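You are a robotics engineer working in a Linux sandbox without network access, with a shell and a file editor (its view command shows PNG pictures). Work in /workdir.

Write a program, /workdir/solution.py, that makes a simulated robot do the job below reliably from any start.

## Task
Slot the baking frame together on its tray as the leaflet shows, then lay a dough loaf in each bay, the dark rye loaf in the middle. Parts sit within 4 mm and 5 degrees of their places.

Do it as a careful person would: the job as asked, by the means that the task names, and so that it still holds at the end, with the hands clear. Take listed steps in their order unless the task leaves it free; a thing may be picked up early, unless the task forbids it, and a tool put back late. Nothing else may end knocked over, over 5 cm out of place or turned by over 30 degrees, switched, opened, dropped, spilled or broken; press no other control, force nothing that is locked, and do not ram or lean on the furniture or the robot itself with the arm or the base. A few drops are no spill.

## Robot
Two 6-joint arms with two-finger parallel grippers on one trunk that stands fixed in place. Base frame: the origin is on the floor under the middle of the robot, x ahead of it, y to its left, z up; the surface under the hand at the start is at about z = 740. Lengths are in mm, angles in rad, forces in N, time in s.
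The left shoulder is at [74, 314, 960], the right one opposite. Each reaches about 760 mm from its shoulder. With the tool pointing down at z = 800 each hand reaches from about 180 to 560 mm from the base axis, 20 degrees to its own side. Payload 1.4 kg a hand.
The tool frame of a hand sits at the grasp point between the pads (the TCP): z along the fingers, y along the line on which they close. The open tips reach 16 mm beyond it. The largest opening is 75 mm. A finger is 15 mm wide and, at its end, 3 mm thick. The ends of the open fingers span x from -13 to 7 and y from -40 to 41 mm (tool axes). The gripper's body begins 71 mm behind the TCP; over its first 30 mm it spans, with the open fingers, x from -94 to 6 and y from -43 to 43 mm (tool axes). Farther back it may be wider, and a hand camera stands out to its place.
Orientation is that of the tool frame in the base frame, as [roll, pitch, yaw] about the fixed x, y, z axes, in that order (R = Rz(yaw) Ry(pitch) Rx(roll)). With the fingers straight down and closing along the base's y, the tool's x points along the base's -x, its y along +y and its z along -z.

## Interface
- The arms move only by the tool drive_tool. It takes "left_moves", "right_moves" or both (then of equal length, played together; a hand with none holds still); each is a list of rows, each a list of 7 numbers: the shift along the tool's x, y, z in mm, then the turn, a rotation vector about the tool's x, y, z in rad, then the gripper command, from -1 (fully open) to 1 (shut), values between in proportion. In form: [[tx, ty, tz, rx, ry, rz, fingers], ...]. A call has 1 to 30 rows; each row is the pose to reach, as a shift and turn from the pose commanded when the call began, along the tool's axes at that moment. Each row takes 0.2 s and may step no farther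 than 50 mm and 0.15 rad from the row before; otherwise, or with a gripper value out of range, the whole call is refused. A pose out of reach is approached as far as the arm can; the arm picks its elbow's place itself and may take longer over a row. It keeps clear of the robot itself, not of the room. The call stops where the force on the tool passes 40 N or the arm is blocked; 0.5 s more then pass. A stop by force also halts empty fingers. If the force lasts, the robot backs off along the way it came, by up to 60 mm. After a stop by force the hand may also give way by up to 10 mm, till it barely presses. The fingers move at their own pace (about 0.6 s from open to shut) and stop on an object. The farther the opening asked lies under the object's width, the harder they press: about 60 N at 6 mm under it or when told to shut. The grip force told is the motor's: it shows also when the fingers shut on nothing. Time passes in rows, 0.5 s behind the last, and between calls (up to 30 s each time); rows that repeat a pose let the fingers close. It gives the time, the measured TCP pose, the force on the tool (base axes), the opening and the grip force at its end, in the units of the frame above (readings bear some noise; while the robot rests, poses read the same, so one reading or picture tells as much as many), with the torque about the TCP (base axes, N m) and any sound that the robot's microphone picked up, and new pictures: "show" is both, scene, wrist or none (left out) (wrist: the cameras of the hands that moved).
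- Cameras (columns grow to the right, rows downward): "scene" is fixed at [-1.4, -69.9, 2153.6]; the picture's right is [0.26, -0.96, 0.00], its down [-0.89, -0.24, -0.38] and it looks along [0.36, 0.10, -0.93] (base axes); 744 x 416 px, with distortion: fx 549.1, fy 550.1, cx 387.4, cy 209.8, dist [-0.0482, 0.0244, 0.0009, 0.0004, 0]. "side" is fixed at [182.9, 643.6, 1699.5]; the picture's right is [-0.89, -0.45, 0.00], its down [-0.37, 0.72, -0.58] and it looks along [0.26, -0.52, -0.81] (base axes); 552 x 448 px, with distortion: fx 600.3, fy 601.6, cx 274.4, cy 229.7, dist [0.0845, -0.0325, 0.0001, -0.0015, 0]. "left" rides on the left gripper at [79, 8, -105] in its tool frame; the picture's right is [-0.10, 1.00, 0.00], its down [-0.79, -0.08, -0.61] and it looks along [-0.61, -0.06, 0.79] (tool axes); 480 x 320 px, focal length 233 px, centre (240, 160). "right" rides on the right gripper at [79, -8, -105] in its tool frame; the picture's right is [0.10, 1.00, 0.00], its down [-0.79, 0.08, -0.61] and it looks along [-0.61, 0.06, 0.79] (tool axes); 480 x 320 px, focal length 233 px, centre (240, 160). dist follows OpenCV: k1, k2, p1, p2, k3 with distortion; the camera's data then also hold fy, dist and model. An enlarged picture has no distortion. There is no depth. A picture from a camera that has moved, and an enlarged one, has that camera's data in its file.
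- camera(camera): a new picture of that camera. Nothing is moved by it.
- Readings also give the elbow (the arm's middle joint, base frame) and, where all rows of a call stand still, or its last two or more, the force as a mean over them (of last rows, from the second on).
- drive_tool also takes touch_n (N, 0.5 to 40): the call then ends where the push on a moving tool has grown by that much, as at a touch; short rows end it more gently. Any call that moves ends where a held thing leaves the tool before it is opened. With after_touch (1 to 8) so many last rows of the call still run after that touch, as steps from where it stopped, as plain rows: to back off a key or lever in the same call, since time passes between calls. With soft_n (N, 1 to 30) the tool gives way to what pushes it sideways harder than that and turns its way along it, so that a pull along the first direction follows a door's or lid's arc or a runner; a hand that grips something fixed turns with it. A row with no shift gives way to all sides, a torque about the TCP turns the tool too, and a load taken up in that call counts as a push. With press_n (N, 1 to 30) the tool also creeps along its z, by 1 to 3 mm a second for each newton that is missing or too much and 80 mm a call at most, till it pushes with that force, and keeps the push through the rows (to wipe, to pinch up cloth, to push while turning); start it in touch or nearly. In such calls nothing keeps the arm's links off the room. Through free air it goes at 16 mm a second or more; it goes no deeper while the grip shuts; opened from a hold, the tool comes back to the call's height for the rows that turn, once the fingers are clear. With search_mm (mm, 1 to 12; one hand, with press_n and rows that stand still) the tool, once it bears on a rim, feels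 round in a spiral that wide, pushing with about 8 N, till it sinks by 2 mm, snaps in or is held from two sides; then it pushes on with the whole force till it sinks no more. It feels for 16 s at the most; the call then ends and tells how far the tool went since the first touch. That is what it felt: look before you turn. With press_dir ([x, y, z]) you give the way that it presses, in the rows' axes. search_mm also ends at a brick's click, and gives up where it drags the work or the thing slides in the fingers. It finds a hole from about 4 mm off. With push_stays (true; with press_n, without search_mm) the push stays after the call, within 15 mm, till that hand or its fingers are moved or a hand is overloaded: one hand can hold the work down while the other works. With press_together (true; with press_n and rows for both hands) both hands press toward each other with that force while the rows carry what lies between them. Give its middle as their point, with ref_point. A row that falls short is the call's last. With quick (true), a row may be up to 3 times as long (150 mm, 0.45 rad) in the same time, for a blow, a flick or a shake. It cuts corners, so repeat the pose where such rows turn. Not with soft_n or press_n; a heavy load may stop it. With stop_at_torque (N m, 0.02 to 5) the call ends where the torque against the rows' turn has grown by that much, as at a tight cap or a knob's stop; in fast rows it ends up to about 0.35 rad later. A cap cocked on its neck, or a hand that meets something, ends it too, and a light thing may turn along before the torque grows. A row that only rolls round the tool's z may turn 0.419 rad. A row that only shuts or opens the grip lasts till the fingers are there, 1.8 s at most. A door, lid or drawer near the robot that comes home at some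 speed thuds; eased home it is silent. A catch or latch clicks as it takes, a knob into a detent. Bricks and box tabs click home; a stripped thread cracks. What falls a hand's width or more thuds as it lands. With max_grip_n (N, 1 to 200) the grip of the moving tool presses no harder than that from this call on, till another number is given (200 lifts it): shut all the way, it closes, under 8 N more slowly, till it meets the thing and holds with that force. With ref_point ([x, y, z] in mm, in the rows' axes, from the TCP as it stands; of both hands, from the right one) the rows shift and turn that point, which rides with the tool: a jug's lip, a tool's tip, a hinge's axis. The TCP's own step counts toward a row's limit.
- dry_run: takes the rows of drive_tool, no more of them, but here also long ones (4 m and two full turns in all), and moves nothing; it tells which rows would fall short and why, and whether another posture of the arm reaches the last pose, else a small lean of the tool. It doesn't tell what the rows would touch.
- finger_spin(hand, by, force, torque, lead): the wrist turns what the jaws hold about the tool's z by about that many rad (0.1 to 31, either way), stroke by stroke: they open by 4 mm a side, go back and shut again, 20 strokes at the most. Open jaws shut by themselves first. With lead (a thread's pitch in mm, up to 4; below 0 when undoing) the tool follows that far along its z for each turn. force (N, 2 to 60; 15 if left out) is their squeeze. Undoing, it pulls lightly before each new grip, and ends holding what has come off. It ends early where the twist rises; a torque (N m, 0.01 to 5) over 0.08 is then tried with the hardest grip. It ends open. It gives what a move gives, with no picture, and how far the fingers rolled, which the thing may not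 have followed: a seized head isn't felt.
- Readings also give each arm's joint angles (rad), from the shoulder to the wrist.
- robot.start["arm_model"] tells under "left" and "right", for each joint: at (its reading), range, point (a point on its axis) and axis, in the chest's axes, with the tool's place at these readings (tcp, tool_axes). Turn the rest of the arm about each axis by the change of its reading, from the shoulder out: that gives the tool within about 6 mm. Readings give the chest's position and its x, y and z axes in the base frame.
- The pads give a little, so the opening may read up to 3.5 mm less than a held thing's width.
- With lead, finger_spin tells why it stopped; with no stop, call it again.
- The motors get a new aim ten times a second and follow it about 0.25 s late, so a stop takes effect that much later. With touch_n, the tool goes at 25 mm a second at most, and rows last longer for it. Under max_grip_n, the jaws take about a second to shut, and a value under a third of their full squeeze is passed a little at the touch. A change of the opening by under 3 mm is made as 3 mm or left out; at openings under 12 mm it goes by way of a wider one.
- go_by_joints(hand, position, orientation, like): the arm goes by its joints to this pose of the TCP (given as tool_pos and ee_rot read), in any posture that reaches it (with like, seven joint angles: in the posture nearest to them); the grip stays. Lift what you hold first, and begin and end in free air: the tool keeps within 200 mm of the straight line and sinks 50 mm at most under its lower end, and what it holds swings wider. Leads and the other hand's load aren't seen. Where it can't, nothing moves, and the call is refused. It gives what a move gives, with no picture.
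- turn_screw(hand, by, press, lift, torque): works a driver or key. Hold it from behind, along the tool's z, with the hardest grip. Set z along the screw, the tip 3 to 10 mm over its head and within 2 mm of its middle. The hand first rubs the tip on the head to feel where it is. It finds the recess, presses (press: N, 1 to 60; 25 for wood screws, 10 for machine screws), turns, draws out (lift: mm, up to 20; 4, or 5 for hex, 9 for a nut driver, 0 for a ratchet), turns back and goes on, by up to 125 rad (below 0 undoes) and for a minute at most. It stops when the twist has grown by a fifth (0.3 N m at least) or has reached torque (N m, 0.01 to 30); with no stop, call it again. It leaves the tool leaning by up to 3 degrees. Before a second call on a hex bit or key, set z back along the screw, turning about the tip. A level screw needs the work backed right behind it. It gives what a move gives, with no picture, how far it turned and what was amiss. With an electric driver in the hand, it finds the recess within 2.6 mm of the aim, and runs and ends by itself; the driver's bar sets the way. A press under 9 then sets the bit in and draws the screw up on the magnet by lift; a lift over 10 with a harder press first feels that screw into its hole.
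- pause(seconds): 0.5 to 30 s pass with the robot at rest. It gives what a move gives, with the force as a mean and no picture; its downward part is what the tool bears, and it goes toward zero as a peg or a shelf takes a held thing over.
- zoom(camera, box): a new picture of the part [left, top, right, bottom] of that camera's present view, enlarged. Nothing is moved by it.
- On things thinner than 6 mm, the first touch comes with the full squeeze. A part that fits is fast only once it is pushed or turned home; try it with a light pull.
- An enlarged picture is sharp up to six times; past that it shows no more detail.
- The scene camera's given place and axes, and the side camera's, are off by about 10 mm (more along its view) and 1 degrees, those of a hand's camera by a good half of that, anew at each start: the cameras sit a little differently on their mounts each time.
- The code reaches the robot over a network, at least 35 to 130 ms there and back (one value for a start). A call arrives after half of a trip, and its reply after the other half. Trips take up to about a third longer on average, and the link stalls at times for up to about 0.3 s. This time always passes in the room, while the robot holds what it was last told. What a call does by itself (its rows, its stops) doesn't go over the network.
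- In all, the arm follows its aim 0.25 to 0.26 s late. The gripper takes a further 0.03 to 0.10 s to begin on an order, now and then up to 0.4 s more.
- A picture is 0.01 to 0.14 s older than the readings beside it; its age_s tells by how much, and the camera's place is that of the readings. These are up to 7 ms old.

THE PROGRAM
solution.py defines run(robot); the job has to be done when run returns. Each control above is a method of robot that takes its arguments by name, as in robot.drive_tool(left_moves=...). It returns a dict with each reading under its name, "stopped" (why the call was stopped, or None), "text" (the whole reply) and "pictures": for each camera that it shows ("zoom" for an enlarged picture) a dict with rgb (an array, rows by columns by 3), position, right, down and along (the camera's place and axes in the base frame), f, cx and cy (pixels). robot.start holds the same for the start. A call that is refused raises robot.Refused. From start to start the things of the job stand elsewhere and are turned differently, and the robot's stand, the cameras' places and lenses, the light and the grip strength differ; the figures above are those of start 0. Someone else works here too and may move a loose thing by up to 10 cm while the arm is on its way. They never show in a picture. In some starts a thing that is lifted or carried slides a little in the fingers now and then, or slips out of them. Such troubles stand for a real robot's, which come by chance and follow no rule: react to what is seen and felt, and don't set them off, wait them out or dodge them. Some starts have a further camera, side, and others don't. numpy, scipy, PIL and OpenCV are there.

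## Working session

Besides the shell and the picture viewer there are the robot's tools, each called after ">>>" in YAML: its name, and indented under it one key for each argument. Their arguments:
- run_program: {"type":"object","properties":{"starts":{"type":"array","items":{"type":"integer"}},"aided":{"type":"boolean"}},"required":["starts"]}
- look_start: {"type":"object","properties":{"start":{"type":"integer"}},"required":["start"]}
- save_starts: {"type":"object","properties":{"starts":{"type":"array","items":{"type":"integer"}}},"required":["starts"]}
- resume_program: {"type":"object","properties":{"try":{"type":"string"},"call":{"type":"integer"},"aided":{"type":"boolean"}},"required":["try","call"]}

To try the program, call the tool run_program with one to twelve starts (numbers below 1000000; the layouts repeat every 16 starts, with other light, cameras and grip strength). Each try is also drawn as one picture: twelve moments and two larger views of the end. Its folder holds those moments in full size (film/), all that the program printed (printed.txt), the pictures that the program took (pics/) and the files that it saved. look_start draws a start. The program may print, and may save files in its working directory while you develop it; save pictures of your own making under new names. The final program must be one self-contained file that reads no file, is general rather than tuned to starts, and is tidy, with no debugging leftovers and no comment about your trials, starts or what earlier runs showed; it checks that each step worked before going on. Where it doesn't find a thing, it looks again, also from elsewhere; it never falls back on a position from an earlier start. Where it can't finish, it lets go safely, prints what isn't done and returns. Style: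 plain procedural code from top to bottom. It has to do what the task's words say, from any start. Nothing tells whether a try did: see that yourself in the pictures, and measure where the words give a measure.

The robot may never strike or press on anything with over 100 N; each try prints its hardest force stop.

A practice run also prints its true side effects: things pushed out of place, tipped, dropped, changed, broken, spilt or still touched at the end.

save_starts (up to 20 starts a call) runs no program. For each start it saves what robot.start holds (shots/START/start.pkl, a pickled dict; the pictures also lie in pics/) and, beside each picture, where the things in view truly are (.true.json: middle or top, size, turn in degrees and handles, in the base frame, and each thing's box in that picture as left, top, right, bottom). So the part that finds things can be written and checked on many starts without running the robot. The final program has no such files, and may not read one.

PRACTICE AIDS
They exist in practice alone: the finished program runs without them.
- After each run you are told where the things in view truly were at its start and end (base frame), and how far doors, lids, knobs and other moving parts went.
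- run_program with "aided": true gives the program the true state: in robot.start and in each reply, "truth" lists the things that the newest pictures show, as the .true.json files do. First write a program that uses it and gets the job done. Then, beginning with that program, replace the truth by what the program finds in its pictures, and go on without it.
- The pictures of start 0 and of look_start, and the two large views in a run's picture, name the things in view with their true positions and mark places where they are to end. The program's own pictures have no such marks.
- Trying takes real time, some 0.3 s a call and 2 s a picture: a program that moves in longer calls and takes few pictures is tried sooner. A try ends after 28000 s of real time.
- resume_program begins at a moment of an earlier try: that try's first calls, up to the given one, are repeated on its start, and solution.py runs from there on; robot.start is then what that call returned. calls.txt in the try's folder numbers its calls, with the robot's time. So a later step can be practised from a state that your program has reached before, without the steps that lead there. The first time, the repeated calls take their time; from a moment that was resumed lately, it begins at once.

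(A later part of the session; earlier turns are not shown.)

```bash
cd /workdir; cat dev/p7.py
```

```text
# ---------------------------------------------------------------- taking and putting

LOAF_PATS = (49.0, LOAF_RELEASE) * 3  # they stop a loaf rocking and keep it midway between the fingers
LOAF_PINCH = 46.5
LOAF_SHUT = 42.0  # fingers that are sent no farther than this can't overshoot their force and dent the dough
LOAF_LOOSE = 47.0  # fingers that stop wider than this have not got a proper hold
BOARD_RELEASE = THICK + 16
FLAT = np.array([1, 1, 0, 0, 0, 1])

# The heights at which a part is checked on its way down, how near it should be there, and how much height counts.
STAGES = {"long": ((22, 2.5, 0.3), (3.5, 1.3, 0.4)),
          "cross": ((HEIGHT + 6, 1.8, 0.3), (SLOT_DEPTH + 6, 1.3, 0.3)),
          "white": ((40, 2.0, 0.3), (0, 1.4, 0.6)),
          "rye": ((40, 2.0, 0.3), (0, 1.4, 0.6))}


def aligned(T, other):
    """T or its half turn, whichever points more like the other pose; the parts look the same either way round."""
    return T @ HALF_TURN if T[:3, 0] @ other[:3, 0] < 0 else T


def offset(thing, goal):
    return step_between(goal, aligned(placed(thing), goal))


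def let_go(world, arm, opening):
    thing, arm["held"] = arm["held"], None
    thing.update(T=placed(thing), parent=None, shape=SHAPES[thing["kind"]])
    set_fingers(world, arm, opening)


def withdraw(world, arm):
    if apply(arm["tool"]["T"], key_points(arm))[:, 2].min() < work_top(world) + 10:
        slide(world, arm, backed(arm["tool"]["T"], 40), 7, free=False)
    rise(world, arm)


def tighten(world, arm, force):
    """Narrows the fingers in small steps till they press with that force or are too close to have a loaf."""
    while arm["squeeze"] < force and arm["opening"] > 0.5 * LOAF_SIZE[1]:
        set_fingers(world, arm, arm["opening"] - 3.2)
        SAY("tightened %.1f w%.1f f%.1f" % (arm["opening"], arm["width"], arm["squeeze"]))  #DEV


def keeps_hold(world, arm):
    """Tells whether the thing is still between the fingers; if not, it is no longer known where it is."""
    thing = arm["held"]
    if thing and is_loaf(thing):
        tighten(world, arm, 1.2)
    if thing and not 0.55 < arm["width"] / thing["span"] < 1.3:
        SAY("DROPPED width %.1f" % arm["width"])  #DEV
        world["things"] = others_than(world, thing)
        let_go(world, arm, min(OPEN, arm["width"] + 12))
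        withdraw(world, arm)
    return arm["held"] is not None


def grip_pose(world, plan, height=0.0):
    """The tool's pose that high over its grip, or as low as the floor lets its open fingers go."""
    pose = stance(plan["thing"]) @ plan["take"]
    return backed(pose, max(height, 1 - height_over_floor(world, apply(pose, plan["points"]))))


def approach(world, plan):
    """Brings the open fingers round the thing. Tells whether it was where it should be and they got there."""
    arm, thing = plan["arm"], plan["thing"]
    if not travel(world, arm, grip_pose(world, plan, 60), plan["opening"]):
        return False
    look(world, arm, [thing], [thing])
    pose = grip_pose(world, plan, 2)
    if not is_seen(thing) or pose_costs(world, arm, thing, pose[None], plan["points"], 0.02)[0] == np.inf:
        return False
    tips = apply(stance(thing) @ plan["take"], plan["points"])[:, 2].min()
    for height in (corners(thing)[:, 2].max() + 7 - tips, 0):
        slide(world, arm, grip_pose(world, plan, height), 8, height > 0)
        look(world, arm)
        if not is_seen(thing, 0.45 if height else 0.3):
            return False
        pose = grip_pose(world, plan, height)
        settle(world, arm, pose, 1.6, 0.3 if height else 0.8, 4, height > 0)
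        if not height: SAY("grip miss %.1f" % miss(arm, pose, 1))  #DEV
        if miss(arm, pose, 0.3 if height else 1) > 8:
            return False
    return True


def loose_opening(pose):
    """The opening at which fingers in that pose just don't squeeze a loaf."""
    return np.linalg.norm(pose[:3, 1] * np.take(LOAF_SIZE, (1, 1, 2))) + 2.5


def tuck(world, arm):
    """Gets the lower of two leaning fingers under a loaf's belly: nearly shut, they go right down to the floor."""
    pose = arm["tool"]["T"]
    set_fingers(world, arm, loose_opening(pose), max_grip_n=LOAF_SQUEEZE)
    height = height_over_floor(world, apply(pose, gripper_points(arm["opening"])))
    slide(world, arm, raised(pose, -height - 8), 3, free=False)


def shut_on_loaf(world, arm, squeeze):
    opening = LOAF_SHUT - 3 * abs(arm["tool"]["T"][2, 1])
    set_fingers(world, arm, opening, max_grip_n=squeeze)
    if arm["width"] > LOAF_LOOSE:
        SAY("regrip w%.1f" % arm["width"])  #DEV
        set_fingers(world, arm, LOAF_RELEASE)
        set_fingers(world, arm, opening)
    SAY("shut %.1f w%.1f f%.1f" % (arm["opening"], arm["width"], arm["squeeze"]))  #DEV
    tighten(world, arm, squeeze / 2)


def take(world, plan):
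    """Shuts the fingers on the thing. Tells whether it is now between them."""
    arm, thing = plan["arm"], plan["thing"]
    if not approach(world, plan):
        return False
    if is_loaf(thing):
        if leans_far(plan):
            tuck(world, arm)
        shut_on_loaf(world, arm, float(plan["squeeze"]))
    else:
        set_fingers(world, arm, 0, max_grip_n=200)
    slip = step_between(arm["tool"]["T"], stance(thing) @ plan["take"]) * (1, 0, 1, 0, 1, 0)
    thing.update(T=nudge(np.eye(4), slip) @ inverse(plan["held"]), parent=arm["tool"], span=plan["span"], level=False)
    if is_loaf(thing):
        shape, squash = thing["shape"], (1, (arm["width"] + 0.8) / LOAF_SIZE[1], 1)
        thing["shape"] = dict(shape, hull=shape["hull"] * squash, blocks=shape["blocks"] * squash)
    arm["held"] = thing
    DEV["held"] = inverse(plan["held"])  #DEV
    return keeps_hold(world, arm)


def ease_out(world, arm):
    """Begins to lift a board away from any neighbour that stands so close that it could be toppled."""
    board = arm["held"]
    outline = apply(placed(board), box(np.linspace(-0.5, 0.5, 30) * LENGTH[board["kind"]], (0,), (5, HEIGHT - 5)))
    shifts = np.outer((0, -6, 6, -12, 12, -18, 18), unit(placed(board)[:3, 1] * (1, 1, 0)))
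    gaps = [distance_to(t, outline + shifts[:, None]).min(1) for t in others_than(world, board) if t["kind"] in LENGTH]
    shift = shifts[np.min(gaps + [np.full(len(shifts), 22)], 0).argmax()]
    if shift.any() and not is_over_tray(world, board):
        SAY("ease out %s" % shift)  #DEV
        slide(world, arm, frame(shift + 20 * UP) @ arm["tool"]["T"], 6, free=False)


def watch(world, arm, around, widely=False):
    """Looks at the held thing and those around its goal, and follows what has slid. Tells whether all are there."""
    if not keeps_hold(world, arm):
        return False
    views = look(world, arm, [arm["held"]] + around, [arm["held"]] * widely)
    for thing in [t for t in [arm["held"]] + around if t["found"] < (0.45 if is_loaf(t) else 0.62) * t["shown"]]:
        before = dict(thing)
        follow_thing(world, views, thing, 6 if thing["parent"] else 3)
        SAY("stray %s %d/%d -> %d/%d %s" % (thing["kind"], before["found"], before["shown"], thing["found"], thing["shown"], fs(step_between(before["T"], thing["T"]))))  #DEV
        if thing["found"] < max(before["found"] + 0.1 * before["shown"], 0.4 * thing["shown"]):
            thing.update(before)
    return all(is_seen(t) for t in around if t["kind"] != "cross" and t["shown"] > 60)


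def guide(world, arm, aim, around, within, upward):
    """Brings the loaded tool to the pose that aim() tells, by trimming and looking. Tells whether it got near."""
    for _ in range(3):
        if not keeps_hold(world, arm) or (arm["tool"]["T"] - aim())[2, 3] > 9:
            return False
        if not (settle(world, arm, aim(), 0.55 * within, upward) and watch(world, arm, around)):
            return False
        SAY("z%d miss %.1f %s" % (placed(arm["held"])[2, 3], miss(arm, aim()), fs(step_between(aim() @ arm["held"]["T"], placed(arm["held"])))))  #DEV
        if miss(arm, aim()) < within:
            break
    return miss(arm, aim()) < within + 2


def skim(world, arm, pose):
    """Carries a loaf to above the pose just clear of the plank, so that it can't fall far. Tells whether it did."""
    first, last = arm["angles"], nearest_angles(arm, pose)[0]
    load = key_points(arm)
    poses = [true_pose(arm, first + share * (last - first)) for share in eased(250 * abs(last - first).max(), 28)]
    poses = np.array([raised(T, TABLE + PLANK_SIZE[2] + 22 - apply(T, load)[:, 2].min()) for T in poses])
    points = np.vstack([gripper_points(arm["width"]), *np.linspace(load[:4], load[4:], 7)])
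    cost = pose_costs(world, arm, arm["held"], poses, points, 0.02, 0).max()
    SAY("skim %.1f" % cost)  #DEV
    if cost > 5 or not slide(world, arm, poses[0], 10, free=False):
        return False
    short = max(0, (poses[0] - arm["tool"]["T"])[2, 3])
    SAY("short %.0f" % short)  #DEV
    path = [raised(T, height) for T, height in zip(poses, np.linspace(short, 0, len(poses)))]
    return follow(world, arm, [nearest_angles(arm, T)[0] for T in path], free=False)


def put(world, arm, goal, around):
    """Carries the held thing to the pose that goal() tells and lowers it there. Tells whether it got there.

    With no things around it, the goal is a spot on the bare table.
    """
    thing = arm["held"]

    def aim(height):
        pose = goal() @ inverse(thing["T"])
        if is_loaf(thing) and around:
            height += max(4, FRAME_TOP - apply(pose, FINGER_WAIST)[2])
        return raised(pose, max(height, goal()[2, 3] + 4 - apply(pose, gripper_points(arm["width"]))[:, 2].min()))

    skimmed = is_loaf(thing) and not around and skim(world, arm, aim(0))
    if not ((skimmed or (keeps_hold(world, arm) and travel(world, arm, aim(0)))) and watch(world, arm, around, True)):
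        return False
    SAY("in hand " + fs(step_between(DEV["held"], thing["T"])) + " w%.1f f%.1f" % (arm["width"], arm["squeeze"]))  #DEV
    if pose_costs(world, arm, thing, aim(4)[None], gripper_points(20), 0.02)[0] == np.inf:
        return False
    if not around:
        return slide(world, arm, aim(25), 8) and watch(world, arm, []) and slide(world, arm, aim(3), 4, free=False)
    for height, within, upward in STAGES[thing["kind"]]:
        if not (slide(world, arm, aim(height), 6) and guide(world, arm, lambda: aim(height), around, within, upward)):
            return False
    if thing["kind"] == "cross":
        if not dip(world, arm, aim(SLOT_DEPTH - 11)):
            return False
        SAY("dipped " + fs(step_between(raised(goal(), SLOT_DEPTH - 11), placed(thing))))  #DEV
        if not (slide(world, arm, aim(-2), 4, free=False) and watch(world, arm, around)):
            return False
        SAY("seated " + fs(step_between(goal(), placed(thing))))  #DEV
        return corners(thing)[::2, 2].max() - goal()[2, 3] < 12
    return True


def release(world, arm, floor, around):
    """Lets go of the held thing just over its floor and draws back. Tells whether it is seen to rest there."""
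    thing = arm["held"]
    let_go(world, arm, (LOAF_RELEASE if around else 64) if is_loaf(thing) else BOARD_RELEASE)
    if is_loaf(thing) and around:
        set_fingers(world, arm, *LOAF_PATS)
    thing["T"] = upright(*middle(thing)[:2], floor, yaw_of(thing["T"]))
    withdraw(world, arm)
    look(world, arm, [thing] + around, [thing])
    return is_seen(thing)


def set_down(world, arm):
    """Lowers what the hand holds till it rests on something, and lets go."""
    down = -arm["tool"]["T"][2, :3]
    depths = np.arange(0, max(1, height_over_floor(world, corners(arm["held"]))), 5)[:30]
    drive(world, arm, [tool_row((*depth * down, 0, 0, 0), arm["opening"]) for depth in depths], touch_n=15)
    arm.update(command=arm["angles"], anchored=False)
    arm["held"]["doubtful"] = True
    let_go(world, arm, min(OPEN, arm["width"] + 14))
    withdraw(world, arm)


def set_aside(world, arm, homes):
    """Puts what the hand holds on one of the homes, or on another free spot that it can reach."""
    thing = arm["held"]
    spots = [spot @ end for spot in [*homes, *free_spots(world, thing)] for end in (np.eye(4), HALF_TURN)]
    if spots:
        costs = pose_costs(world, arm, thing, spots @ inverse(thing["T"]), gripper_points(arm["width"] + 16), 0.05)
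        costs += [swing_cost(thing, placed(thing), spot) for spot in spots]
        costs += [np.linalg.norm(spot[:3, 3] - middle(thing)) / 200 for spot in spots]
        costs[2 * len(homes):] += 2
        spot = spots[costs.argmin()]
        SAY("set aside %.1f %s" % (costs.min(), fmt(spot)))  #DEV
        if costs.min() == np.inf:
            travel(world, arm, frame(spot[:3, 3] - middle(thing)) @ arm["tool"]["T"])
        elif put(world, arm, lambda: spot, []):
            release(world, arm, spot[2, 3], [])
    if keeps_hold(world, arm):
        set_down(world, arm)


def carry(world, plan, goal, around):
    """Takes a thing to its goal and lets go. If that fails, it ends on the table and all is looked over again."""
    arm, thing = plan["arm"], plan["thing"]
    grip = stance(thing) @ plan["take"]
    make_way(world, arm)
    if take(world, plan):
        home = upright(*placed(thing)[:3, 3], yaw_of(placed(thing)))
        if not is_loaf(thing):
            ease_out(world, arm)
        for _ in range(3 if around else 1):
            if put(world, arm, lambda: goal() @ plan["end"], around) and release(world, arm, goal()[2, 3], around):
                SAY("left at " + fs(offset(thing, goal())))  #DEV
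                return
            if not keeps_hold(world, arm):
                break
            SAY("PUT FAILED")  #DEV
            rise(world, arm)
            follow_work(world, arm)
        doubt_things(world)
        if keeps_hold(world, arm):
            set_aside(world, arm, [home if around else goal()])
    doubt_things(world)
    arm["failed"].append(grip)
    withdraw(world, arm)
    SAY("SEARCH")  #DEV
    search(world, ("tray", thing["kind"]))


def stand_up(world, plan, homes):
    """One hand holds a fallen board up; the other takes it over and sets it down on its edge."""
    board, giver, taker = plan["thing"], plan["arm"], plan["taker"]
    grip = board["T"] @ plan["take"]
    make_way(world, giver)
    if take(world, plan) and travel(world, giver, plan["pose"] @ inverse(board["T"])) and watch(world, giver, [], True):
        costs = takeover_costs(world, taker, board, [placed(board)], [inverse(board["T"])], 0.1).ravel()
        giver["held"] = dict(board)
        board.update(T=placed(board), parent=None)
        SAY("takeover %.1f" % costs.min())  #DEV
        takeover = dict(pick(grips_for(board, True), costs.argmin()), arm=taker, thing=board)
        if costs.min() < np.inf and take(world, takeover):
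            let_go(world, giver, min(OPEN, 1.4 * plan["span"]))
            slide(world, giver, backed(giver["tool"]["T"], 60), free=False)
            make_way(world, taker)
            if keeps_hold(world, taker):
                set_aside(world, taker, homes)
        else:
            withdraw(world, taker)
< truncated lines 314-400 >
...ch the fingers find most room.
    """
    grips = grips_for(loaf, True)
    ways = ways_to_take(world, loaf, raised(goal, 40), dict(grips, cost=25 * (grips["take"][:, 2, 0] + 0.15) ** 2))
    plan, step = plan_move(world, loaf, goal, raised(goal, LOAF_FALL), True, ways), offset(loaf, goal)
    SAY("== nudge " + desc(plan) + fs(step))  #DEV
    if plan["cost"] == np.inf:
        return
    arm, R = plan["arm"], (goal @ plan["end"] @ plan["held"])[:3, :3]
    lying = aligned(stance(loaf), goal)

    def station(along):
        return reach_into_bay(goal, R, apply(lying, (along, 0, LOAF_TIPS)))

    def on_loaf(pose):
        return apply(inverse(lying) @ pose, (-1, 0, 16))

    flat = loaf["level"] or loaf["overturned"]
    if not flat:
        places = [20 * np.sign(lying[2, 0])]
    elif sideways(step) > 3:
        ends = {end: on_loaf(station(38 * end)[0]) for end in (-1, 1)}
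        end = min(ends, key=lambda e: abs(ends[e][1]) + width_share(ends[e][0]) * LOAF_SIZE[1] / 2)
        places = [38 * end, 22 * end, -22 * end, 0]
    else:
        places = [0]
    start, opening = station(places[0])
    make_way(world, arm)
    if not travel(world, arm, raised(start, 40), opening):
        return
    look(world, arm)
    slide(world, arm, raised(start, 40), 5)
    settle(world, arm, raised(start, 40), 1.0, 0.6, 4)
    for along in places:
        pose = station(along)[0]
        if along != places[0]:
            slide(world, arm, raised(arm["tool"]["T"], 9), 5, free=False)
            slide(world, arm, raised(pose, 9), 5, free=False)
        slide(world, arm, pose, 5, free=False)
        look(world, arm)
        settle(world, arm, pose, 1.0, 0.6, 4, free=False)
        SAY("nudge miss " + fs(step_between(pose, arm["tool"]["T"])))  #DEV
        if miss(arm, pose, 1) > 6:
            break
        pinch = (LOAF_PINCH if flat else LOAF_SHUT) * width_share(on_loaf(pose)[0])
        set_fingers(world, arm, *LOAF_PATS[:4 * flat], pinch, max_grip_n=LOAF_SQUEEZE)
        if along == places[-1]:
            ahead = (arm["tool"]["T"] - pose)[:3, 3] @ goal[:3, 0] + on_loaf(pose)[0]
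            pose = reach_into_bay(goal, R, apply(goal, (ahead, 0, LOAF_TIPS)))[0]
            if miss(arm, pose, 1) > 6:
                slide(world, arm, pose, 3, free=False)
            settle(world, arm, pose, 0.8, 0.5, 4, free=False)
            SAY("nudged " + fs(step_between(pose, arm["tool"]["T"])) + " w%.1f" % arm["width"])  #DEV
        set_fingers(world, arm, LOAF_RELEASE)
        set_fingers(world, arm, *LOAF_PATS)
    withdraw(world, arm)


def follow_work(world, arm):
    """Finds the tray again if it has been moved, and takes what stands on it along."""
    tray = of_kind(world, "tray")[0]
    if not is_seen(tray):
        views = fixed_views(world, QUARTERS[0])
        found = detect(views, "tray", [arm["held"]])
        if found:
            shift = aligned(found["T"], tray["T"]) @ inverse(tray["T"])
            for thing in [t for t in others_than(world, arm["held"]) if distance_to(tray, t["T"][:3, 3]) < 5]:
                thing["T"] = shift @ thing["T"]
                follow_thing(world, views, thing, 3)


# ---------------------------------------------------------------- the job

FRAME = [("long", y) for y in SLOTS["cross"]] + [("cross", x) for x in SLOTS["long"]]
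BAYS = [("white", 88.0), ("rye", 0.0), ("white", -88.0)]
PLACES = FRAME + BAYS
MOST_TRIES = 16
MOST_RIGHTINGS = 10
MOST_SWIVELS = 4
NAMES = {"long": "long side", "cross": "cross board", "white": "white loaf", "rye": "rye loaf"}


def place_on_tray(world, kind, at):
    """Where the leaflet has the part: at tells how far from the middle of the tray."""
    T = of_kind(world, "tray")[0]["T"]
    tray = upright(*T[:2, 3], TABLE + TRAY_FLOOR, yaw_of(T) % np.pi)
    return tray @ (upright(0, at, 0, 0) if kind == "long" else upright(at, 0, 0, np.pi / 2))


def lies_at(world, thing, kind, at):
    step = offset(thing, place_on_tray(world, kind, at))
    turned = np.linalg.norm(step[5 if is_loaf(thing) else 3:])
    return not thing["parent"] and np.hypot(step[0] / 1.5, step[1]) < 25 and turned < 0.6


def occupant(world, kind, at):
    return next((thing for thing in of_kind(world, kind) if lies_at(world, thing, kind, at)), None)


def misplacement(world, kind, at):
    """The step from the part's place on the tray to the part."""
    thing = occupant(world, kind, at)
    return offset(thing, place_on_tray(world, kind, at)) if thing and thing["level"] else np.full(6, np.inf)


def is_within(step, share=1.0):
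    """Whether a misplacement is within that share of what the task allows."""
    return np.hypot(*step[:2]) <= 4 * share and abs(step[5]) <= 5 * DEG * share


def goal_for(world, kind, at):
    """The part's place, adapted to the long sides that stand already."""
    goal = place_on_tray(world, kind, at)
    sides = [(y, occupant(world, "long", y)) for y in SLOTS["cross"] if kind != "long" or y != at]
    sides = [nudge(place_on_tray(world, "long", y), offset(t, place_on_tray(world, "long", y))) for y, t in sides if t]
    if kind == "long":
        return nudge(goal, 0.6 * step_between(goal, sides[0] @ upright(0, 2 * at, 0, 0)) * FLAT) if sides else goal
    if len(sides) < 2:
        return goal
    a, b = (apply(T, (at, 0, 0)) for T in sides)
    adapted = upright(*(a + b)[:2] / 2, goal[2, 3], np.arctan2(*(b - a)[[1, 0]]))
    return adapted @ frame((np.clip(step_between(adapted, goal)[0], -3, 3) * (kind in LOAVES), 0, 0))


def crosses_in(world):
    return sum(occupant(world, "cross", x) is not None for x in SLOTS["long"])


def is_seated(world, kind, at, slack):
    """Whether the part sits well enough to go on; slack widens the limit for a long side that can still swing."""
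    thing = occupant(world, kind, at)
    if not thing or not thing["level"]:
        return False
    if kind != "long" or crosses_in(world) > 1:
        return True
    step = offset(thing, goal_for(world, kind, at))
    slots_off = max(abs(step[0]), abs(step[1]) + SLOTS["long"][-1] * abs(step[5]))
    return slots_off < slack * (4.5 if crosses_in(world) else 1.7)


def right_boards(world):
    """Tries to stand a fallen board up. Tells whether it did try."""
    for board in [t for t in of_kind(world, *LENGTH) if abs(t["T"][2, 2]) < 0.55]:
        if world["rightings"] < MOST_RIGHTINGS and (plan := plan_handover(world, board))["cost"] < np.inf:
            SAY("== stand up %s %s %s" % (board["kind"], desc(plan), fmt(plan["pose"])))  #DEV
            vacant = [p for p in FRAME[:2] if p[0] == board["kind"] and not (occupant(world, *p) or crosses_in(world))]
            stand_up(world, plan, [goal_for(world, *place) for place in vacant])
            world["rightings"] += 2
            return True
    return False


def right_loaves(world):
    """Makes one move toward righting a loaf that fell on its back or into a wrong bay. Tells whether it made one."""
    for loaf in of_kind(world, *LOAVES):
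        bay = next((bay for bay in BAYS if lies_at(world, loaf, *bay) and middle(loaf)[2] < FRAME_TOP - 15), None)
        if world["rightings"] >= MOST_RIGHTINGS or not (loaf["overturned"] or (bay and bay[0] != loaf["kind"])):
            continue
        if bay and sideways(offset(loaf, goal_for(world, *bay))) > 3:
            nudge_loaf(world, loaf, goal_for(world, *bay))
            look_again(world, loaf)
        elif not bay and (plan := plan_aside(world, loaf, END_GRIPS, 35))["cost"] < 25:
            SAY("== turn over %s %s" % (desc(plan), fmt(plan["spot"])))  #DEV
            turn_over(world, plan)
        elif (plan := plan_aside(world, loaf, bay_grips(loaf) if bay else GRIPS[loaf["kind"]], 6))["cost"] < np.inf:
            SAY("== aside %s %s" % (desc(plan), fmt(plan["spot"])))  #DEV
            carry(world, plan, lambda: plan["spot"], [])
            look_again(world, loaf)
        else:
            continue
        world["rightings"] += 1
        return True
    return False


def fetch(world, detour):
    """Moves a thing to the detour's spot, but turns a loaf toward the arm if the fingers would lean too far on it."""
    loaf = detour["thing"]
    if is_loaf(loaf) and leans_far(detour) and not is_over_tray(world, loaf) and world["swivels"] < MOST_SWIVELS:
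        if len(steps := plan_swivel(world, detour["arm"], loaf)) > 1:
            SAY("== swivel " + " ".join(step["note"] for step in steps))  #DEV
            world["swivels"] += 1
            swivel(world, steps)
            return
    carry(world, detour, lambda: detour["spot"], [])


def bring(world, kind, at):
    """Makes one move toward filling a place."""
    if lacking(world, (kind,)):
        search(world, ("tray", kind))
        if not of_kind(world, "tray") or is_seated(world, kind, at, 1):
            return
    if right_boards(world) or (kind in LOAVES and right_loaves(world)):
        return
    there, goal = occupant(world, kind, at), goal_for(world, kind, at)
    if there and kind == "long" and crosses_in(world):
        drag(world, there, goal, of_kind(world, "tray"))
        return
    if there and is_loaf(there) and middle(there)[2] < FRAME_TOP:
        nudge_loaf(world, there, goal)
        look_again(world, there)
        return
    used = [occupant(world, *place) for place in PLACES if place != (kind, at)]
    things = [t for t in others_than(world, *used) if t["kind"] == kind and stance(t)[2, 2] >= 0.55]
    things = [there] if there else [t for t in things if is_over_tray(world, t)] or things
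    if not things:
        return
    goal = raised(goal, LOAF_FALL * (kind in LOAVES))
    plan = plan_direct(world, things, goal, kind in LOAVES)
    SAY("== %s %s %s" % (kind, at, desc(plan)))  #DEV
    if plan["cost"] > 18:
        make_way(world, None)
        find_plank(world, overview(world))
        for thing in things:
            peek(world, handiest_arm(world, thing), middle(thing), 0, [thing])
        plan, detour = (planner(world, things, goal, kind in LOAVES) for planner in (plan_direct, plan_detour))
        SAY("== detour %s %s" % (desc(detour), fmt(detour.get("spot", goal))))  #DEV
        if detour["cost"] + 8 < plan["cost"]:
            fetch(world, detour)
            return
    if plan["cost"] < np.inf:
        around = of_kind(world, "tray") + [t for t in used if t and not is_loaf(t)]
        carry(world, plan, lambda: goal_for(world, kind, at), around)


def centre_frame(world):
    """Drags the assembled frame toward the middle of the tray, if it stands off that. Tells whether it did."""
    steps = {place: misplacement(world, *place) for place in FRAME}
    if world["drags"] >= 4 or all(is_within(step, 0.65 + 0.08 * world["drags"]) for step in steps.values()):
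        return False
    world["drags"] += 1
    worst = max((FRAME[2], FRAME[-1]), key=lambda p: np.hypot(*steps[p][:2]) + SLOTS["cross"][1] * abs(steps[p][5]))
    around = of_kind(world, "tray") + [occupant(world, *place) for place in FRAME if place != worst]
    drag(world, occupant(world, *worst), place_on_tray(world, *worst), around)
    return True


def touch_up(world):
    """Nudges the loaves that lie well off their places and the middle of their bays. Tells whether there were any."""
    crooked = [bay for bay in BAYS if occupant(world, *bay) and not is_within(misplacement(world, *bay), 0.72)
               and not is_within(offset(occupant(world, *bay), goal_for(world, *bay)), 0.3)]
    for place in crooked:
        nudge_loaf(world, occupant(world, *place), goal_for(world, *place))
    return bool(crooked)


def inspect(world):
    """Looks the work over closely with all cameras."""
    search(world, ("tray",))
    for tray in of_kind(world, "tray"):
        SAY("before  " + " ".join("%s(%.1f %.1f %.1f)" % (p[0][0], *(misplacement(world, *p)[[0, 1, 5]] / (1, 1, DEG))) for p in PLACES))  #DEV
        views = [peek(world, arm, middle(tray), 0, [tray]) for arm in world["arms"]]
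        make_way(world, None)
        refresh(world, views + fixed_views(world, surroundings([tray])))
        SAY("inspect " + " ".join("%s(%.1f %.1f %.1f)" % (p[0][0], *(misplacement(world, *p)[[0, 1, 5]] / (1, 1, DEG))) for p in PLACES))  #DEV


def assemble(world):
    """Fills the places in their order, and goes back to any whose part doesn't sit well."""
    tries = dict.fromkeys(PLACES + [None], 0)
    inspected = False
    while of_kind(world, "tray"):
        places = FRAME + sorted((bay for bay in BAYS if tries[bay] < MOST_TRIES), key=lambda bay: tries[bay] // 4)
        place = next((p for p in places if not is_seated(world, *p, 1 + 0.1 * min(8, tries[p]))), None)
        if place is None and not inspected:
            inspect(world)
            inspected = True
            continue
        tries[place] += 1
        if tries[place] > (MOST_TRIES if place else MOST_TRIES / 2):
            return
        inspected = False
        if place in FRAME:
            bring(world, *place)
        elif centre_frame(world):
            inspect(world)
        elif place:
            bring(world, *place)
        elif not touch_up(world):
            return


def report(world):
    if not of_kind(world, "tray"):
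        print("Not done: the tray was not found.")
        return
    steps = [(kind, at, misplacement(world, kind, at)) for kind, at in PLACES]
    SAY("FINAL " + " ".join("%s(%.1f %.1f %.1f)" % (k[0], s[0], s[1], s[5] / DEG) for k, _, s in steps))  #DEV
    undone = ["the %s %+.0f mm from the tray's middle" % (NAMES[kind], at)
              for kind, at, step in steps if not is_within(step)]
    if undone:
        print("Not in place: " + "; ".join(undone) + ".")
    else:
        print("The frame is together and the loaves are in their bays.")


def run(robot):
    start = robot.start
    world = dict(robot=robot, arms=[make_arm(start, hand) for hand in SIDE], things=[], planks=[], cameras=[],
                 drags=0, rightings=0, swivels=0, begun=False)
    for name in ("scene", "side"):
        if name in start["pictures"]:
            picture = start["pictures"][name]
            camera = node(camera_pose(picture), spread((8, 8, 15), 0.7), name=name, gains=colour_cast([picture]))
            camera["whole"] = make_view(picture, camera)
            world["cameras"].append(camera)
    DEV["w"] = world  #DEV
    try:
        make_way(world, None)
        calibrate_fixed(world)
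        for arm in world["arms"]:
            calibrate_arm(world, arm)
        if lacking(world, ("tray", "long", "cross")):
            search(world, ("tray", "long", "cross"))
        if of_kind(world, "tray"):
            ground = surroundings(of_kind(world, "tray", "long", "cross") + world["planks"], 20)
            world.update(ground=Delaunay(ground[:, :2]), begun=True)
            assemble(world)
    except (robot.Refused, np.linalg.LinAlgError) as trouble:
        print("Had to stop:", trouble)
        for arm in world["arms"]:
            if arm["held"]:
                set_down(world, arm)
    make_way(world, None)
    report(world)
```

```bash
cd /workdir; sed -n 310,402p dev/p7.py
```

```text
            if keeps_hold(world, taker):
                set_aside(world, taker, homes)
        else:
            withdraw(world, taker)
            make_way(world, giver)
            world["things"] = others_than(world, board)
    if keeps_hold(world, giver):
        world["things"] = others_than(world, board)
        travel(world, giver, grip)
        set_down(world, giver)
    giver["failed"].append(grip)
    withdraw(world, giver)
    SAY("SEARCH")  #DEV
    search(world, ("tray", board["kind"]))


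def swivel(world, steps):
    """Turns a loaf where it lies, between open fingers."""
    arm, loaf = steps[0]["arm"], steps[0]["thing"]
    make_way(world, arm)
    if approach(world, steps[0]):
        for step in steps[1:]:
            arm["opening"] = 64.0
            slide(world, arm, grip_pose(world, step), 12, free=False)
        set_fingers(world, arm, OPEN)
    withdraw(world, arm)
    look_again(world, loaf)


def turn_over(world, plan):
    """Lifts an overturned loaf by one end, so that it hangs, and trails it down onto its flat side."""
    loaf, arm, spot = plan["thing"], plan["arm"], plan["spot"]
    grip, pose = stance(loaf) @ plan["take"], raised(spot, 4) @ plan["end"] @ plan["held"]
    ahead = (apply(pose, 12 * UP) - spot[:3, 3]) * (1, 1, 0)
    height = 36 + np.linalg.norm(ahead)
    arc = [frame(100 * (share - 1) * unit(ahead) + height * (1 - share ** 2) * UP) @ pose for share in eased(130, 7)]
    make_way(world, arm)
    if take(world, plan):
        loaf["T"] = frame((0, 0, 32), turn((0, np.pi / 2, 0))) @ frame(-UP * LOAF_SIZE[2] / 2)
        if travel(world, arm, arc[0]) and slide(world, arm, arc[0], 6):
            follow(world, arm, [nearest_angles(arm, T)[0] for T in arc], free=False)
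            loaf["T"] = inverse(plan["held"])
    if keeps_hold(world, arm):
        set_down(world, arm)
    arm["failed"].append(grip)
    withdraw(world, arm)
    look_again(world, loaf)


def drag(world, board, goal, around):
    """Shifts the assembled frame on the tray by one of its cross boards."""
    plan = plan_move(world, board, board["T"], goal, snug=True)
    SAY("== drag " + desc(plan) + fs(offset(board, goal)))  #DEV
    if plan["cost"] == np.inf:
        return
    arm = plan["arm"]

    def aim():
        return raised(aligned(goal, placed(board)), 2) @ inverse(board["T"])

    make_way(world, arm)
    if take(world, plan) and slide(world, arm, aim(), 3, free=False):
        guide(world, arm, aim, around, 1.2, 0.45)
    if keeps_hold(world, arm):
        let_go(world, arm, THICK + 12)
    withdraw(world, arm)
    look(world, arm, around, [board] + [t for t in around if t["kind"] != "tray"])


def reach_into_bay(goal, R, point):
    """The tool, turned by R, with its tips as near the point as the bay allows, and its widest opening there."""
    x, _, z = apply(inverse(goal), point)
    pose = frame(apply(goal, (x, 0, z)) - R @ (-1, 0, 16), R)
    pose = raised(pose, max(0, FRAME_TOP - apply(pose, FINGER_WAIST)[2]))
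    outline = np.vstack([np.linspace((6, 0, 16), (6, 0, -24), 20), np.linspace((-8, 0, 16), (-35, 0, -24), 20)])
    x, _, z = apply(inverse(goal) @ pose, outline).T
    x, end = x[z < HEIGHT + 1], SLOTS["cross"][1] - THICK / 2 - 2.5
    shift = np.clip(0, -end - x.min(initial=0), end - x.max(initial=0))
    return frame(shift * goal[:3, 0]) @ pose, LOAF_RELEASE + min(12, 0.4 * (apply(pose, FINGER_WAIST)[2] - FRAME_TOP))


def sideways(step):
    """How far a loaf that is off its place by this step stands out toward a side of its bay."""
    return abs(step[1]) + 25 * abs(step[5])


def nudge_loaf(world, loaf, goal):
    """Reaches into the bay on both sides of a loaf, pinches it lightly and slides it to the bay's middle.

    A loaf that is propped on the frame is taken by its upper half. One that lies to a side is first pinched
    straight at several places, beginning at the end beside which the fingers find most room.
    """
    grips = grips_for(loaf, True)
```

```bash
cd /workdir; cat dev/p4.py; cat dev/dbg.py; cat dev/ll.sh dev/le.sh dev/lg.sh dev/build.sh
```

```text
# ---------------------------------------------------------------- arm motion

def raised(T, height):
    return frame(UP * height) @ T


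def backed(tool, height):
    """The tool drawn back along its fingers till it is that much higher."""
    return tool @ frame(UP * height / min(tool[2, 2], -0.5))


def tool_pose(x, y, z, heading, tilt=0.0, lean=0.0):
    """The tool pointing down, its camera behind; tilt swings the tips ahead, lean to the left."""
    return frame((x, y, z), turn(UP * heading) @ turn((lean, 0, 0)) @ turn((0, -tilt, 0)) @ TOOL_DOWN)


def take_readings(arm, reply):
    angles = read_angles(arm, reply)
    arm["error_cov"][TOOL_ERROR, TOOL_ERROR] += spread(0.4, 0.08) * min(1, 0.1 + 3 * abs(angles - arm["angles"]).max())
    arm["way"] = np.where(abs(angles - arm["angles"]) > 0.002, np.sign(angles - arm["angles"]), arm["way"])
    arm.update(angles=angles, width=reply[arm["hand"] + "_grip_width"], squeeze=reply[arm["hand"] + "_grip_force"])
    expect_tool(arm)
    NOTE(arm, reply)  #DEV


def anchor(world, arm):
    """Commands the pose that the arm has, so that the rows which follow start from a known command."""
    T = links(arm, arm["angles"])[0]
    try:
        reply = world["robot"].go_by_joints(hand=arm["hand"], position=T[:3, 3].tolist(),
                                            orientation=Rotation.from_matrix(T[:3, :3]).as_euler("xyz").tolist(),
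                                            like=np.insert(arm["angles"] * arm["signs"] + SQUARE, 2, 0).tolist())
    except world["robot"].Refused:
        return
    arm.update(command=arm["angles"], anchored=True)
    take_readings(arm, reply)


def drive(world, arm, moves, **options):
    """One call of drive_tool. Tells whether it ran to its end; if not, both arms forget their commands."""
    reply = world["robot"].drive_tool(**{arm["hand"] + "_moves": moves}, **options)
    take_readings(arm, reply)
    if reply["stopped"]: SAY("STOPPED " + reply["stopped"][:75])  #DEV
    if "out of reach" in reply["text"]: SAY("SHORT " + reply["text"].split("out of reach")[1][36:].split("\n")[0])  #DEV
    trailing = abs(arm["command"] - arm["angles"]).max()
    if not reply["stopped"] and "out of reach" not in reply["text"] and trailing < 0.12:
        return True
    for halted in world["arms"]:
        take_readings(halted, reply)
        halted.update(command=halted["angles"], anchored=False)
    return False


def tool_row(step, opening):
    return [*map(float, step), float(1 - 2 * opening / OPEN)]


def send(world, arm, commands):
    """Drives through a list of joint commands. Tells whether the arm went through all of them."""
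    rows = [arm["command"]]
    for command in commands:
        step = step_between(links(arm, rows[-1])[0], links(arm, command)[0])
        count = 1 + int(max(np.linalg.norm(step[:3]) / 40, np.linalg.norm(step[3:]) / 0.12))
        rows += list(np.linspace(rows[-1], command, count + 1)[1:])
    for first in range(1, len(rows), 30):
        origin, batch = links(arm, arm["command"])[0], rows[first:first + 30]
        steps = [step_between(origin, links(arm, command)[0]) for command in batch]
        arm["command"] = batch[-1]
        if not drive(world, arm, [tool_row(step, arm["opening"]) for step in steps]):
            return False
    return True


def lead(arm, angles, way):
    """The command that brings the joints, turning that way, to these angles against friction and weight."""
    T, points, axes = links(arm, angles)
    extra = abs(joint_loads(T, points, axes)) - USUAL_LOAD
    command = angles + arm["sag"] + SAG_GROWTH * extra + way * (arm["band"] + BAND_GROWTH * extra)
    if arm["held"]:
        command -= WEIGHT[arm["held"]["kind"]] * levers(apply(T, key_points(arm).mean(0)), points, axes) / STIFFNESS
    return np.clip(command, arm["limits"][:, 0] + 0.005, arm["limits"][:, 1] - 0.005)


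def follow(world, arm, path, free=True):
    """Goes through a list of joint angles. Where the way is free, it learns how far the joints trail."""
    first = last = arm["angles"]
    way, commands = np.zeros(6), []
    for angles in path:
        way = np.where(abs(angles - last) > 1e-4, np.sign(angles - last), way)
        if not commands:
            commands.append(lead(arm, last, 0.8 * way))
        commands.append(lead(arm, angles, way))
        last = angles
    done = send(world, arm, commands + commands[-1:] * 2)
    if done and free and abs(last - arm["angles"]).max() < 0.025:
        short = np.clip(last - arm["angles"], -0.01, 0.01)
        short *= np.where(abs(arm["angles"] - first) < 0.002, 0.5, 0.25)
        arm["band"] = np.clip(arm["band"] + short * way, 0.4 * DEAD_BAND, 1.8 * DEAD_BAND)
        arm["sag"] = np.clip(arm["sag"] + short * abs(way), SAG - DEAD_BAND, SAG + DEAD_BAND)
    return done


def eased(length, pace):
    """Shares of a way of that length, row by row, with a gentle start and end."""
    t = np.linspace(0, 1, 2 + int(1.5 * length / pace))[1:]
    return t * t * (3 - 2 * t)


def nearest_angles(arm, pose):
    """Like angles_for, but a pose at the limit of the arm's reach is moved toward the shoulder or away from it."""
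    angles, room = angles_for(arm, pose)
    if room > 0.04:
        return angles, room
    outward = unit((pose[:3, 3] - foot(arm)) * (1, 1, 0))
    read = pose @ inverse(true_pose(arm, angles)) @ links(arm, angles)[0]
    angles, rooms = solve_angles(arm, np.array([frame(d * outward) for d in sorted(range(-50, 51), key=abs)]) @ read)
    best = np.minimum(rooms, 0.04).argmax()
    return angles[best], rooms[best]


def slide(world, arm, pose, pace=12, free=True):
    """Moves the tool to the pose in a straight line."""
    start = true_pose(arm, arm["angles"])
    step = step_between(start, pose)
    length = max(np.linalg.norm(step[:3]), 250 * np.linalg.norm(step[3:]))
    path = [nearest_angles(arm, nudge(start, share * step))[0] for share in eased(length, pace)]
    return follow(world, arm, path, free)


def dip(world, arm, pose):
    """Lowers the held thing's foot a little way with the elbow at rest, whose jerks would throw it off its line."""
    T, points, axes = links(arm, arm["angles"])
    point = arm["held"]["T"][:3, 3]
    rates = joint_rates(frame(apply(T, point)), points, axes) * np.outer((1, 1, 1, 20, 20, 20), (1, 1, 0, 1, 1, 1))
    shift = apply(pose, point) - apply(arm["tool"]["T"], point)
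    step = np.linalg.pinv(rates)[:, :3] @ shift
    return follow(world, arm, [arm["angles"] + share * step for share in eased(np.linalg.norm(shift), 4)], free=False)


def key_points(arm, scale=1.0):
    """In the tool's axes, the corners of what it holds, scaled about its middle, or else of its fingertips."""
    if not arm["held"]:
        return box((-20, 7), (-arm["opening"] / 2, arm["opening"] / 2), (-10, 16))
    points = corners(arm["held"], arm["held"]["T"])
    return points.mean(0) + scale * (points - points.mean(0))


def aim_points(arm):
    """The points by which the tool is steered. A loaf's place matters more than its turn."""
    return key_points(arm, 0.5 if arm["held"] and is_loaf(arm["held"]) else 1.0)


def miss(arm, pose, upward=0.3):
    """How far the aim points are from where this pose has them; upward is the weight of their height."""
    points = aim_points(arm)
    return np.linalg.norm((apply(pose, points) - apply(arm["tool"]["T"], points)) * (1, 1, upward), axis=1).max()


def settle(world, arm, pose, within, upward=0.3, tries=7, free=True):
    """Nudges joints until the readings put the tool at the pose. The big joints move in jerks, so they are spared.

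    Tells whether it is near the pose; from farther off it doesn't try, as something must be in the way.
    """
    choices = np.array(list(itertools.product((0, 1), repeat=6)))[1:]
    for attempt in range(tries):
        expect_tool(arm)
        if not within * (1 + 0.12 * attempt) < miss(arm, pose, upward) < 10:
            break
        T, points, axes = links(arm, arm["angles"])
        keys = aim_points(arm)
        rates = (np.cross(axes, apply(T, keys)[:, None] - points) * (1, 1, upward)).swapaxes(1, 2).reshape(-1, 6)
        wanted = ((apply(pose, keys) - apply(arm["tool"]["T"], keys)) * (1, 1, upward)).ravel()
        steps = np.array([np.linalg.solve(A.T @ A + 900 * np.eye(6), A.T @ wanted) for A in rates * choices[:, None]])
        costs = np.sum((steps @ rates.T - wanted) ** 2, 1) + choices @ np.sum((rates * STEP_SCATTER) ** 2, 0)
        if not follow(world, arm, [arm["angles"] + steps[costs.argmin()]], free):
            return False
    return miss(arm, pose, upward) < 10


def work_top(world):
    return max([FRAME_TOP] + [corners(t)[:, 2].max() for t in world["things"] if not t["parent"]])


def hand_points(arm, pose):
    """The corners of the hand and its load."""
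    return apply(pose, np.vstack([key_points(arm), gripper_blocks(arm["width"]).reshape(-1, 3), HAND_CAMERA]))


def over_beam(arm, pose):
    """How far the hand's points lie behind the beam's front, within its ends and under its top."""
    x, y, z = apply(inverse(beam(arm)["T"]), hand_points(arm, pose)).T
    front, end, top = corners(beam(arm), np.eye(4)).max(0)
    return front - x, end - abs(y), top - z


def keep_clear(world, arm, pose):
    """The pose, moved so that the hand and its load pass over the work and round the arm's foot and the beam."""
    pose = raised(pose, max(0, work_top(world) + (48 if arm["held"] else 28) - hand_points(arm, pose)[:, 2].min()))
    outward = unit((pose[:3, 3] - foot(arm)) * (1, 1, 0))
    ahead, aside = np.array([outward, np.cross(UP, outward)]) @ (hand_points(arm, pose) - foot(arm)).T
    pose = frame(outward * max(0, ((95 - ahead) * ramp(abs(aside), 110, 50)).max())) @ pose
    behind, within, under = over_beam(arm, pose)
    push = (behind + 22) * ramp(within, -45, -20) * ramp(under, -55, -30)
    return frame((max(0, push.max()), 0, 0)) @ pose


def rise(world, arm):
    """Lifts the hand and its load clear of the work, after drawing them from under the beam. Tells whether it did."""
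    behind, within, under = over_beam(arm, arm["tool"]["T"])
    caught = (behind > -6) & (within > -6) & (under > 0)
    if caught.any():
        ways = [(behind[caught].max() + 14, 0, 7), (0, SIDE[arm["hand"]] * (within[caught].max() + 14), 7)]
        outside = frame(min(ways, key=np.linalg.norm)) @ arm["tool"]["T"]
        if not slide(world, arm, outside, 5, free=False) and arm["held"]:
            return False
    pose = arm["tool"]["T"]
    for _ in range(3):
        short = (keep_clear(world, arm, arm["tool"]["T"]) - arm["tool"]["T"])[:3, 3]
        if np.linalg.norm(short) < 9:
            return True
        pose = frame(short) @ pose
        if not slide(world, arm, pose, free=False):
            if arm["held"]:
                return False
            pose = arm["tool"]["T"]
    return miss(arm, keep_clear(world, arm, arm["tool"]["T"]), 1) < 22


def travel(world, arm, pose, opening=None):
    """Rises and goes across to the pose, or to above it, with the fingers taking a new opening."""
    for _ in range(1 if arm["held"] else 3):
        if not rise(world, arm):
            return False
        if not arm["anchored"]:
            anchor(world, arm)
        arm["opening"] = opening or arm["opening"]
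        first, last = arm["angles"], nearest_angles(arm, keep_clear(world, arm, pose))[0]
        start, end = true_pose(arm, first)[:3, 3], true_pose(arm, last)[:3, 3]
        path = []
        for share in eased(max(np.linalg.norm(end - start), 250 * abs(last - first).max()), 32):
            curved = true_pose(arm, first + share * (last - first))
            straight = frame(start + share * (end - start), curved[:3, :3])
            angles, room = nearest_angles(arm, keep_clear(world, arm, straight))
            path.append(angles if room > 0 else nearest_angles(arm, keep_clear(world, arm, curved))[0])
        if follow(world, arm, path):
            return True
    return False


def set_fingers(world, arm, *openings, **options):
    """Takes the fingers through these openings with the arm at rest."""
    moves = []
    for before, opening in zip((arm["width"],) + openings, openings):
        moves += [tool_row(np.zeros(6), opening)] * min(7, 3 + int(abs(opening - before) / 8))
    arm["opening"] = openings[-1]
    drive(world, arm, moves, **options)


def park(world, arm):
    """Takes the arm aside, out of the other arm's way and of the fixed cameras' view."""
    side = SIDE[arm["hand"]]
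    pose = tool_pose(170, side * 540, TABLE + 230, side * 40 * DEG)
    if miss(arm, pose) > 40:
        travel(world, arm, pose)
import pickle,sys,time
np.set_printoptions(suppress=True,linewidth=200,precision=2)
LAST={}
def DEBUG(views,matches): LAST['v']=views; LAST['m']=matches
def draw(view,matches=None,k=2):
    im=cv2.resize(np.clip(view['image'],0,255).astype(np.uint8)[:,:,::-1],None,fx=k,fy=k,interpolation=cv2.INTER_CUBIC).copy()
    for s,t,c in (matches if matches is not None else LAST['m']):
        if s['view'] is not view: continue
        p=(pixel_rates(s,[])[0]+.5)*k-.5
        for a,m,cc,o in zip(p,s['miss'],c,s['outline']):
            col=((0,255,0) if o else (255,255,0)) if cc>.2 and abs(m)<1.3 else ((0,0,255) if o else (255,0,255))
            cv2.circle(im,(int(round(a[0]*16)),int(round(a[1]*16))),12,col,-1,cv2.LINE_AA,4)
    return im
def sheet(ims,cols,path,w=None):
    if w: ims=[cv2.resize(i,(w,int(i.shape[0]*w/i.shape[1])),interpolation=cv2.INTER_AREA) for i in ims]
    H=max(i.shape[0] for i in ims);W=max(i.shape[1] for i in ims);rows=(len(ims)+cols-1)//cols
    o=np.zeros((rows*H,cols*W,3),np.uint8)
    for k,i in enumerate(ims): o[k//cols*H:k//cols*H+i.shape[0],k%cols*W:k%cols*W+i.shape[1]]=i if i.ndim==3 else i[...,None]
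    cv2.imwrite(path,o)
def fmt(T): return '(%.1f %.1f %.1f) yaw %.2f tilt %.1f %.1f'%(*T[:3,3],yaw_of(T)/DEG,T[2,0]/DEG,T[2,1]/DEG)
def fs(s): return '[%.1f %.1f %.1f | %.2f %.2f %.2f]'%(*s[:3],*(np.array(s[3:])/DEG))
CAND=[]
def desc(p):
    if p['cost']==np.inf: return 'X'
    T=p['take'];e=T[0,0]<0;T=T if e else HALF_TURN@T;a=Rotation.from_matrix(T[:3,:3]@TOOL_DOWN).as_euler('ZXY',degrees=True)
    return '%s%.0f(u%.0f t%.0f%s%s)'%(p['arm']['hand'][0].upper(),p['cost'],-T[0,3],-a[2],' l%.0f'%a[1] if abs(a[1])>1 else '',' s' if abs(a[0])>1 else '')

DEV=dict(n=0,calls=0,truth=None,t=0,log=None,moves=[],looks=[])
def SAY(t):
    if DEV['log']: DEV['log'].write('c%d %s\n'%(DEV['calls'],t));DEV['log'].flush()
def NOTE(arm,reply):
    DEV['moves'].append(dict(c=DEV['calls'],h=arm['hand'],cmd=arm['command'],q=arm['angles'],w=arm['width'],f=reply[arm['hand']+'_contact_force'],band=arm['band'],sag=arm['sag'],T=arm['tool']['T']))
    for k in reply:
        if 'sound' in k and reply[k]: SAY('SOUND '+str(reply[k]))
def LOOKED(world,arm,views,moved):
    if not DEV['log'] or not views: return
    DEV['n']+=1;sheet([draw(v,k=1) for v in views],3,'l%03d.jpg'%DEV['calls'])
    t='  look '+' '.join('%d/%d'%(v['found'],v['shown']) for v in views)
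    if arm: t+=' %s d%s'%(arm['hand'][0],fs(step_between(true_pose(arm,arm['angles']),arm['tool']['T'])))
    t+=''.join(' %s:%.2f'%(m['kind'][0],m['matched']) for m in moved)
    SAY(t)
    DEV['looks'].append(dict(c=DEV['calls'],truth=DEV['truth'],things=[(m['kind'],placed(m),m['parent'] is not None) for m in world['things']],cams=[placed(v['camera']) for v in views],gains=[v['camera'].get('gains',np.ones(3)) for v in views],screens=[np.array(v['screens'],np.float32) for v in views],tool=arm and arm['tool']['T']))
class Spy:
    def __init__(s,r): s.r=r;s.start=r.start;s.Refused=r.Refused
    def __getattr__(s,n):
        def f(**k):
            DEV['calls']+=1;r=getattr(s.r,n)(**k);DEV['t']=r.get('time_s',DEV['t'])
            if r.get('truth') and (n=='zoom' and k['camera']=='scene'): DEV['truth']=r['truth']
            return r
        return f
if 'run' in globals():
    _run=run
    def run(robot):
        DEV['log']=open('log.txt','w');t=time.time()
        try: _run(Spy(robot))
        finally: pickle.dump((DEV['moves'],DEV['looks']),open('log.pkl','wb'));print('calls',DEV['calls'],'real %.0f'%(time.time()-t))

def SHOT(arm):
    p=apply(arm['tool']['T'],(0,0,20))+box((-110,110),(-110,110),(-60,60));vs=fixed_views(DEV['w'],p)+[hand_view(DEV['w'],arm)]
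    sheet([draw(v,[],k=1) for v in vs],3,'s%03d.jpg'%DEV['calls'],400);SAY('shot w%.1f %s'%(arm['width'],fmt(arm['tool']['T'])));return True
# ll.sh RUN [pattern] : compact log from the first loaf on
awk "/${2:-== (white|rye)}/{p=1} p" /workdir/runs/$1/log.txt | grep -v ' look \| z[78][0-9][0-9] miss' | sed 's/-0\.00/0/g; s/0\.00/0/g; s/stopped in row/row/; s/(right hand): the held thing.*//; s/(left hand): the held thing.*//; s/ tilt 0.0 0.0//; s/\(\.[0-9]\)[0-9]/\1/g; s/\.0 / /g; s/grip miss/gm/' | awk '/==/{printf "\n%s ",$1} {$1=""; printf "%s;", substr($0,1,150)}' | sed 's/==//' | cut -c1-${3:-330}; echo
for d in /workdir/runs/$1_start*; do echo "#### ${d##*start}"; grep -v "  look\|^c[0-9] found\|^c1[0-9] found\| shot " $d/log.txt | sed 's/ tilt [-0-9.]* [-0-9.]*//g; s/stopped in //; s/(right hand).*//; s/(left hand).*//; s/^c\([0-9]*\) ==/== \1/; s/^c[0-9]* //; s/ yaw / y/g; s/\(\.[0-9]\)[0-9]/\1/g; s/grip miss/gm/' | tr '\n' ';' | sed 's/;==/\n==/g' | grep "${2:-.}" | cut -c1-${3:-300}; done
# lg.sh RUN c0 c1 [all]
awk -v a=$2 -v b=$3 -v all=$4 '{c=substr($1,2)+0} c>=a && c<=b && (all!="" || $2!="look")' /workdir/runs/$1/log.txt | sed 's/-0\.00/0/g; s/0\.00/0/g' | cut -c1-170
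cd /workdir; if [ "$1" = final ]; then cat dev/p[0-9].py | grep -v '#DEV' > solution.py; else cat dev/p[0-9].py dev/dbg.py > solution.py; fi; [ "$1" = exp ] && cat dev/exp.py >> solution.py; python -c "import solution" && wc -l solution.py
```

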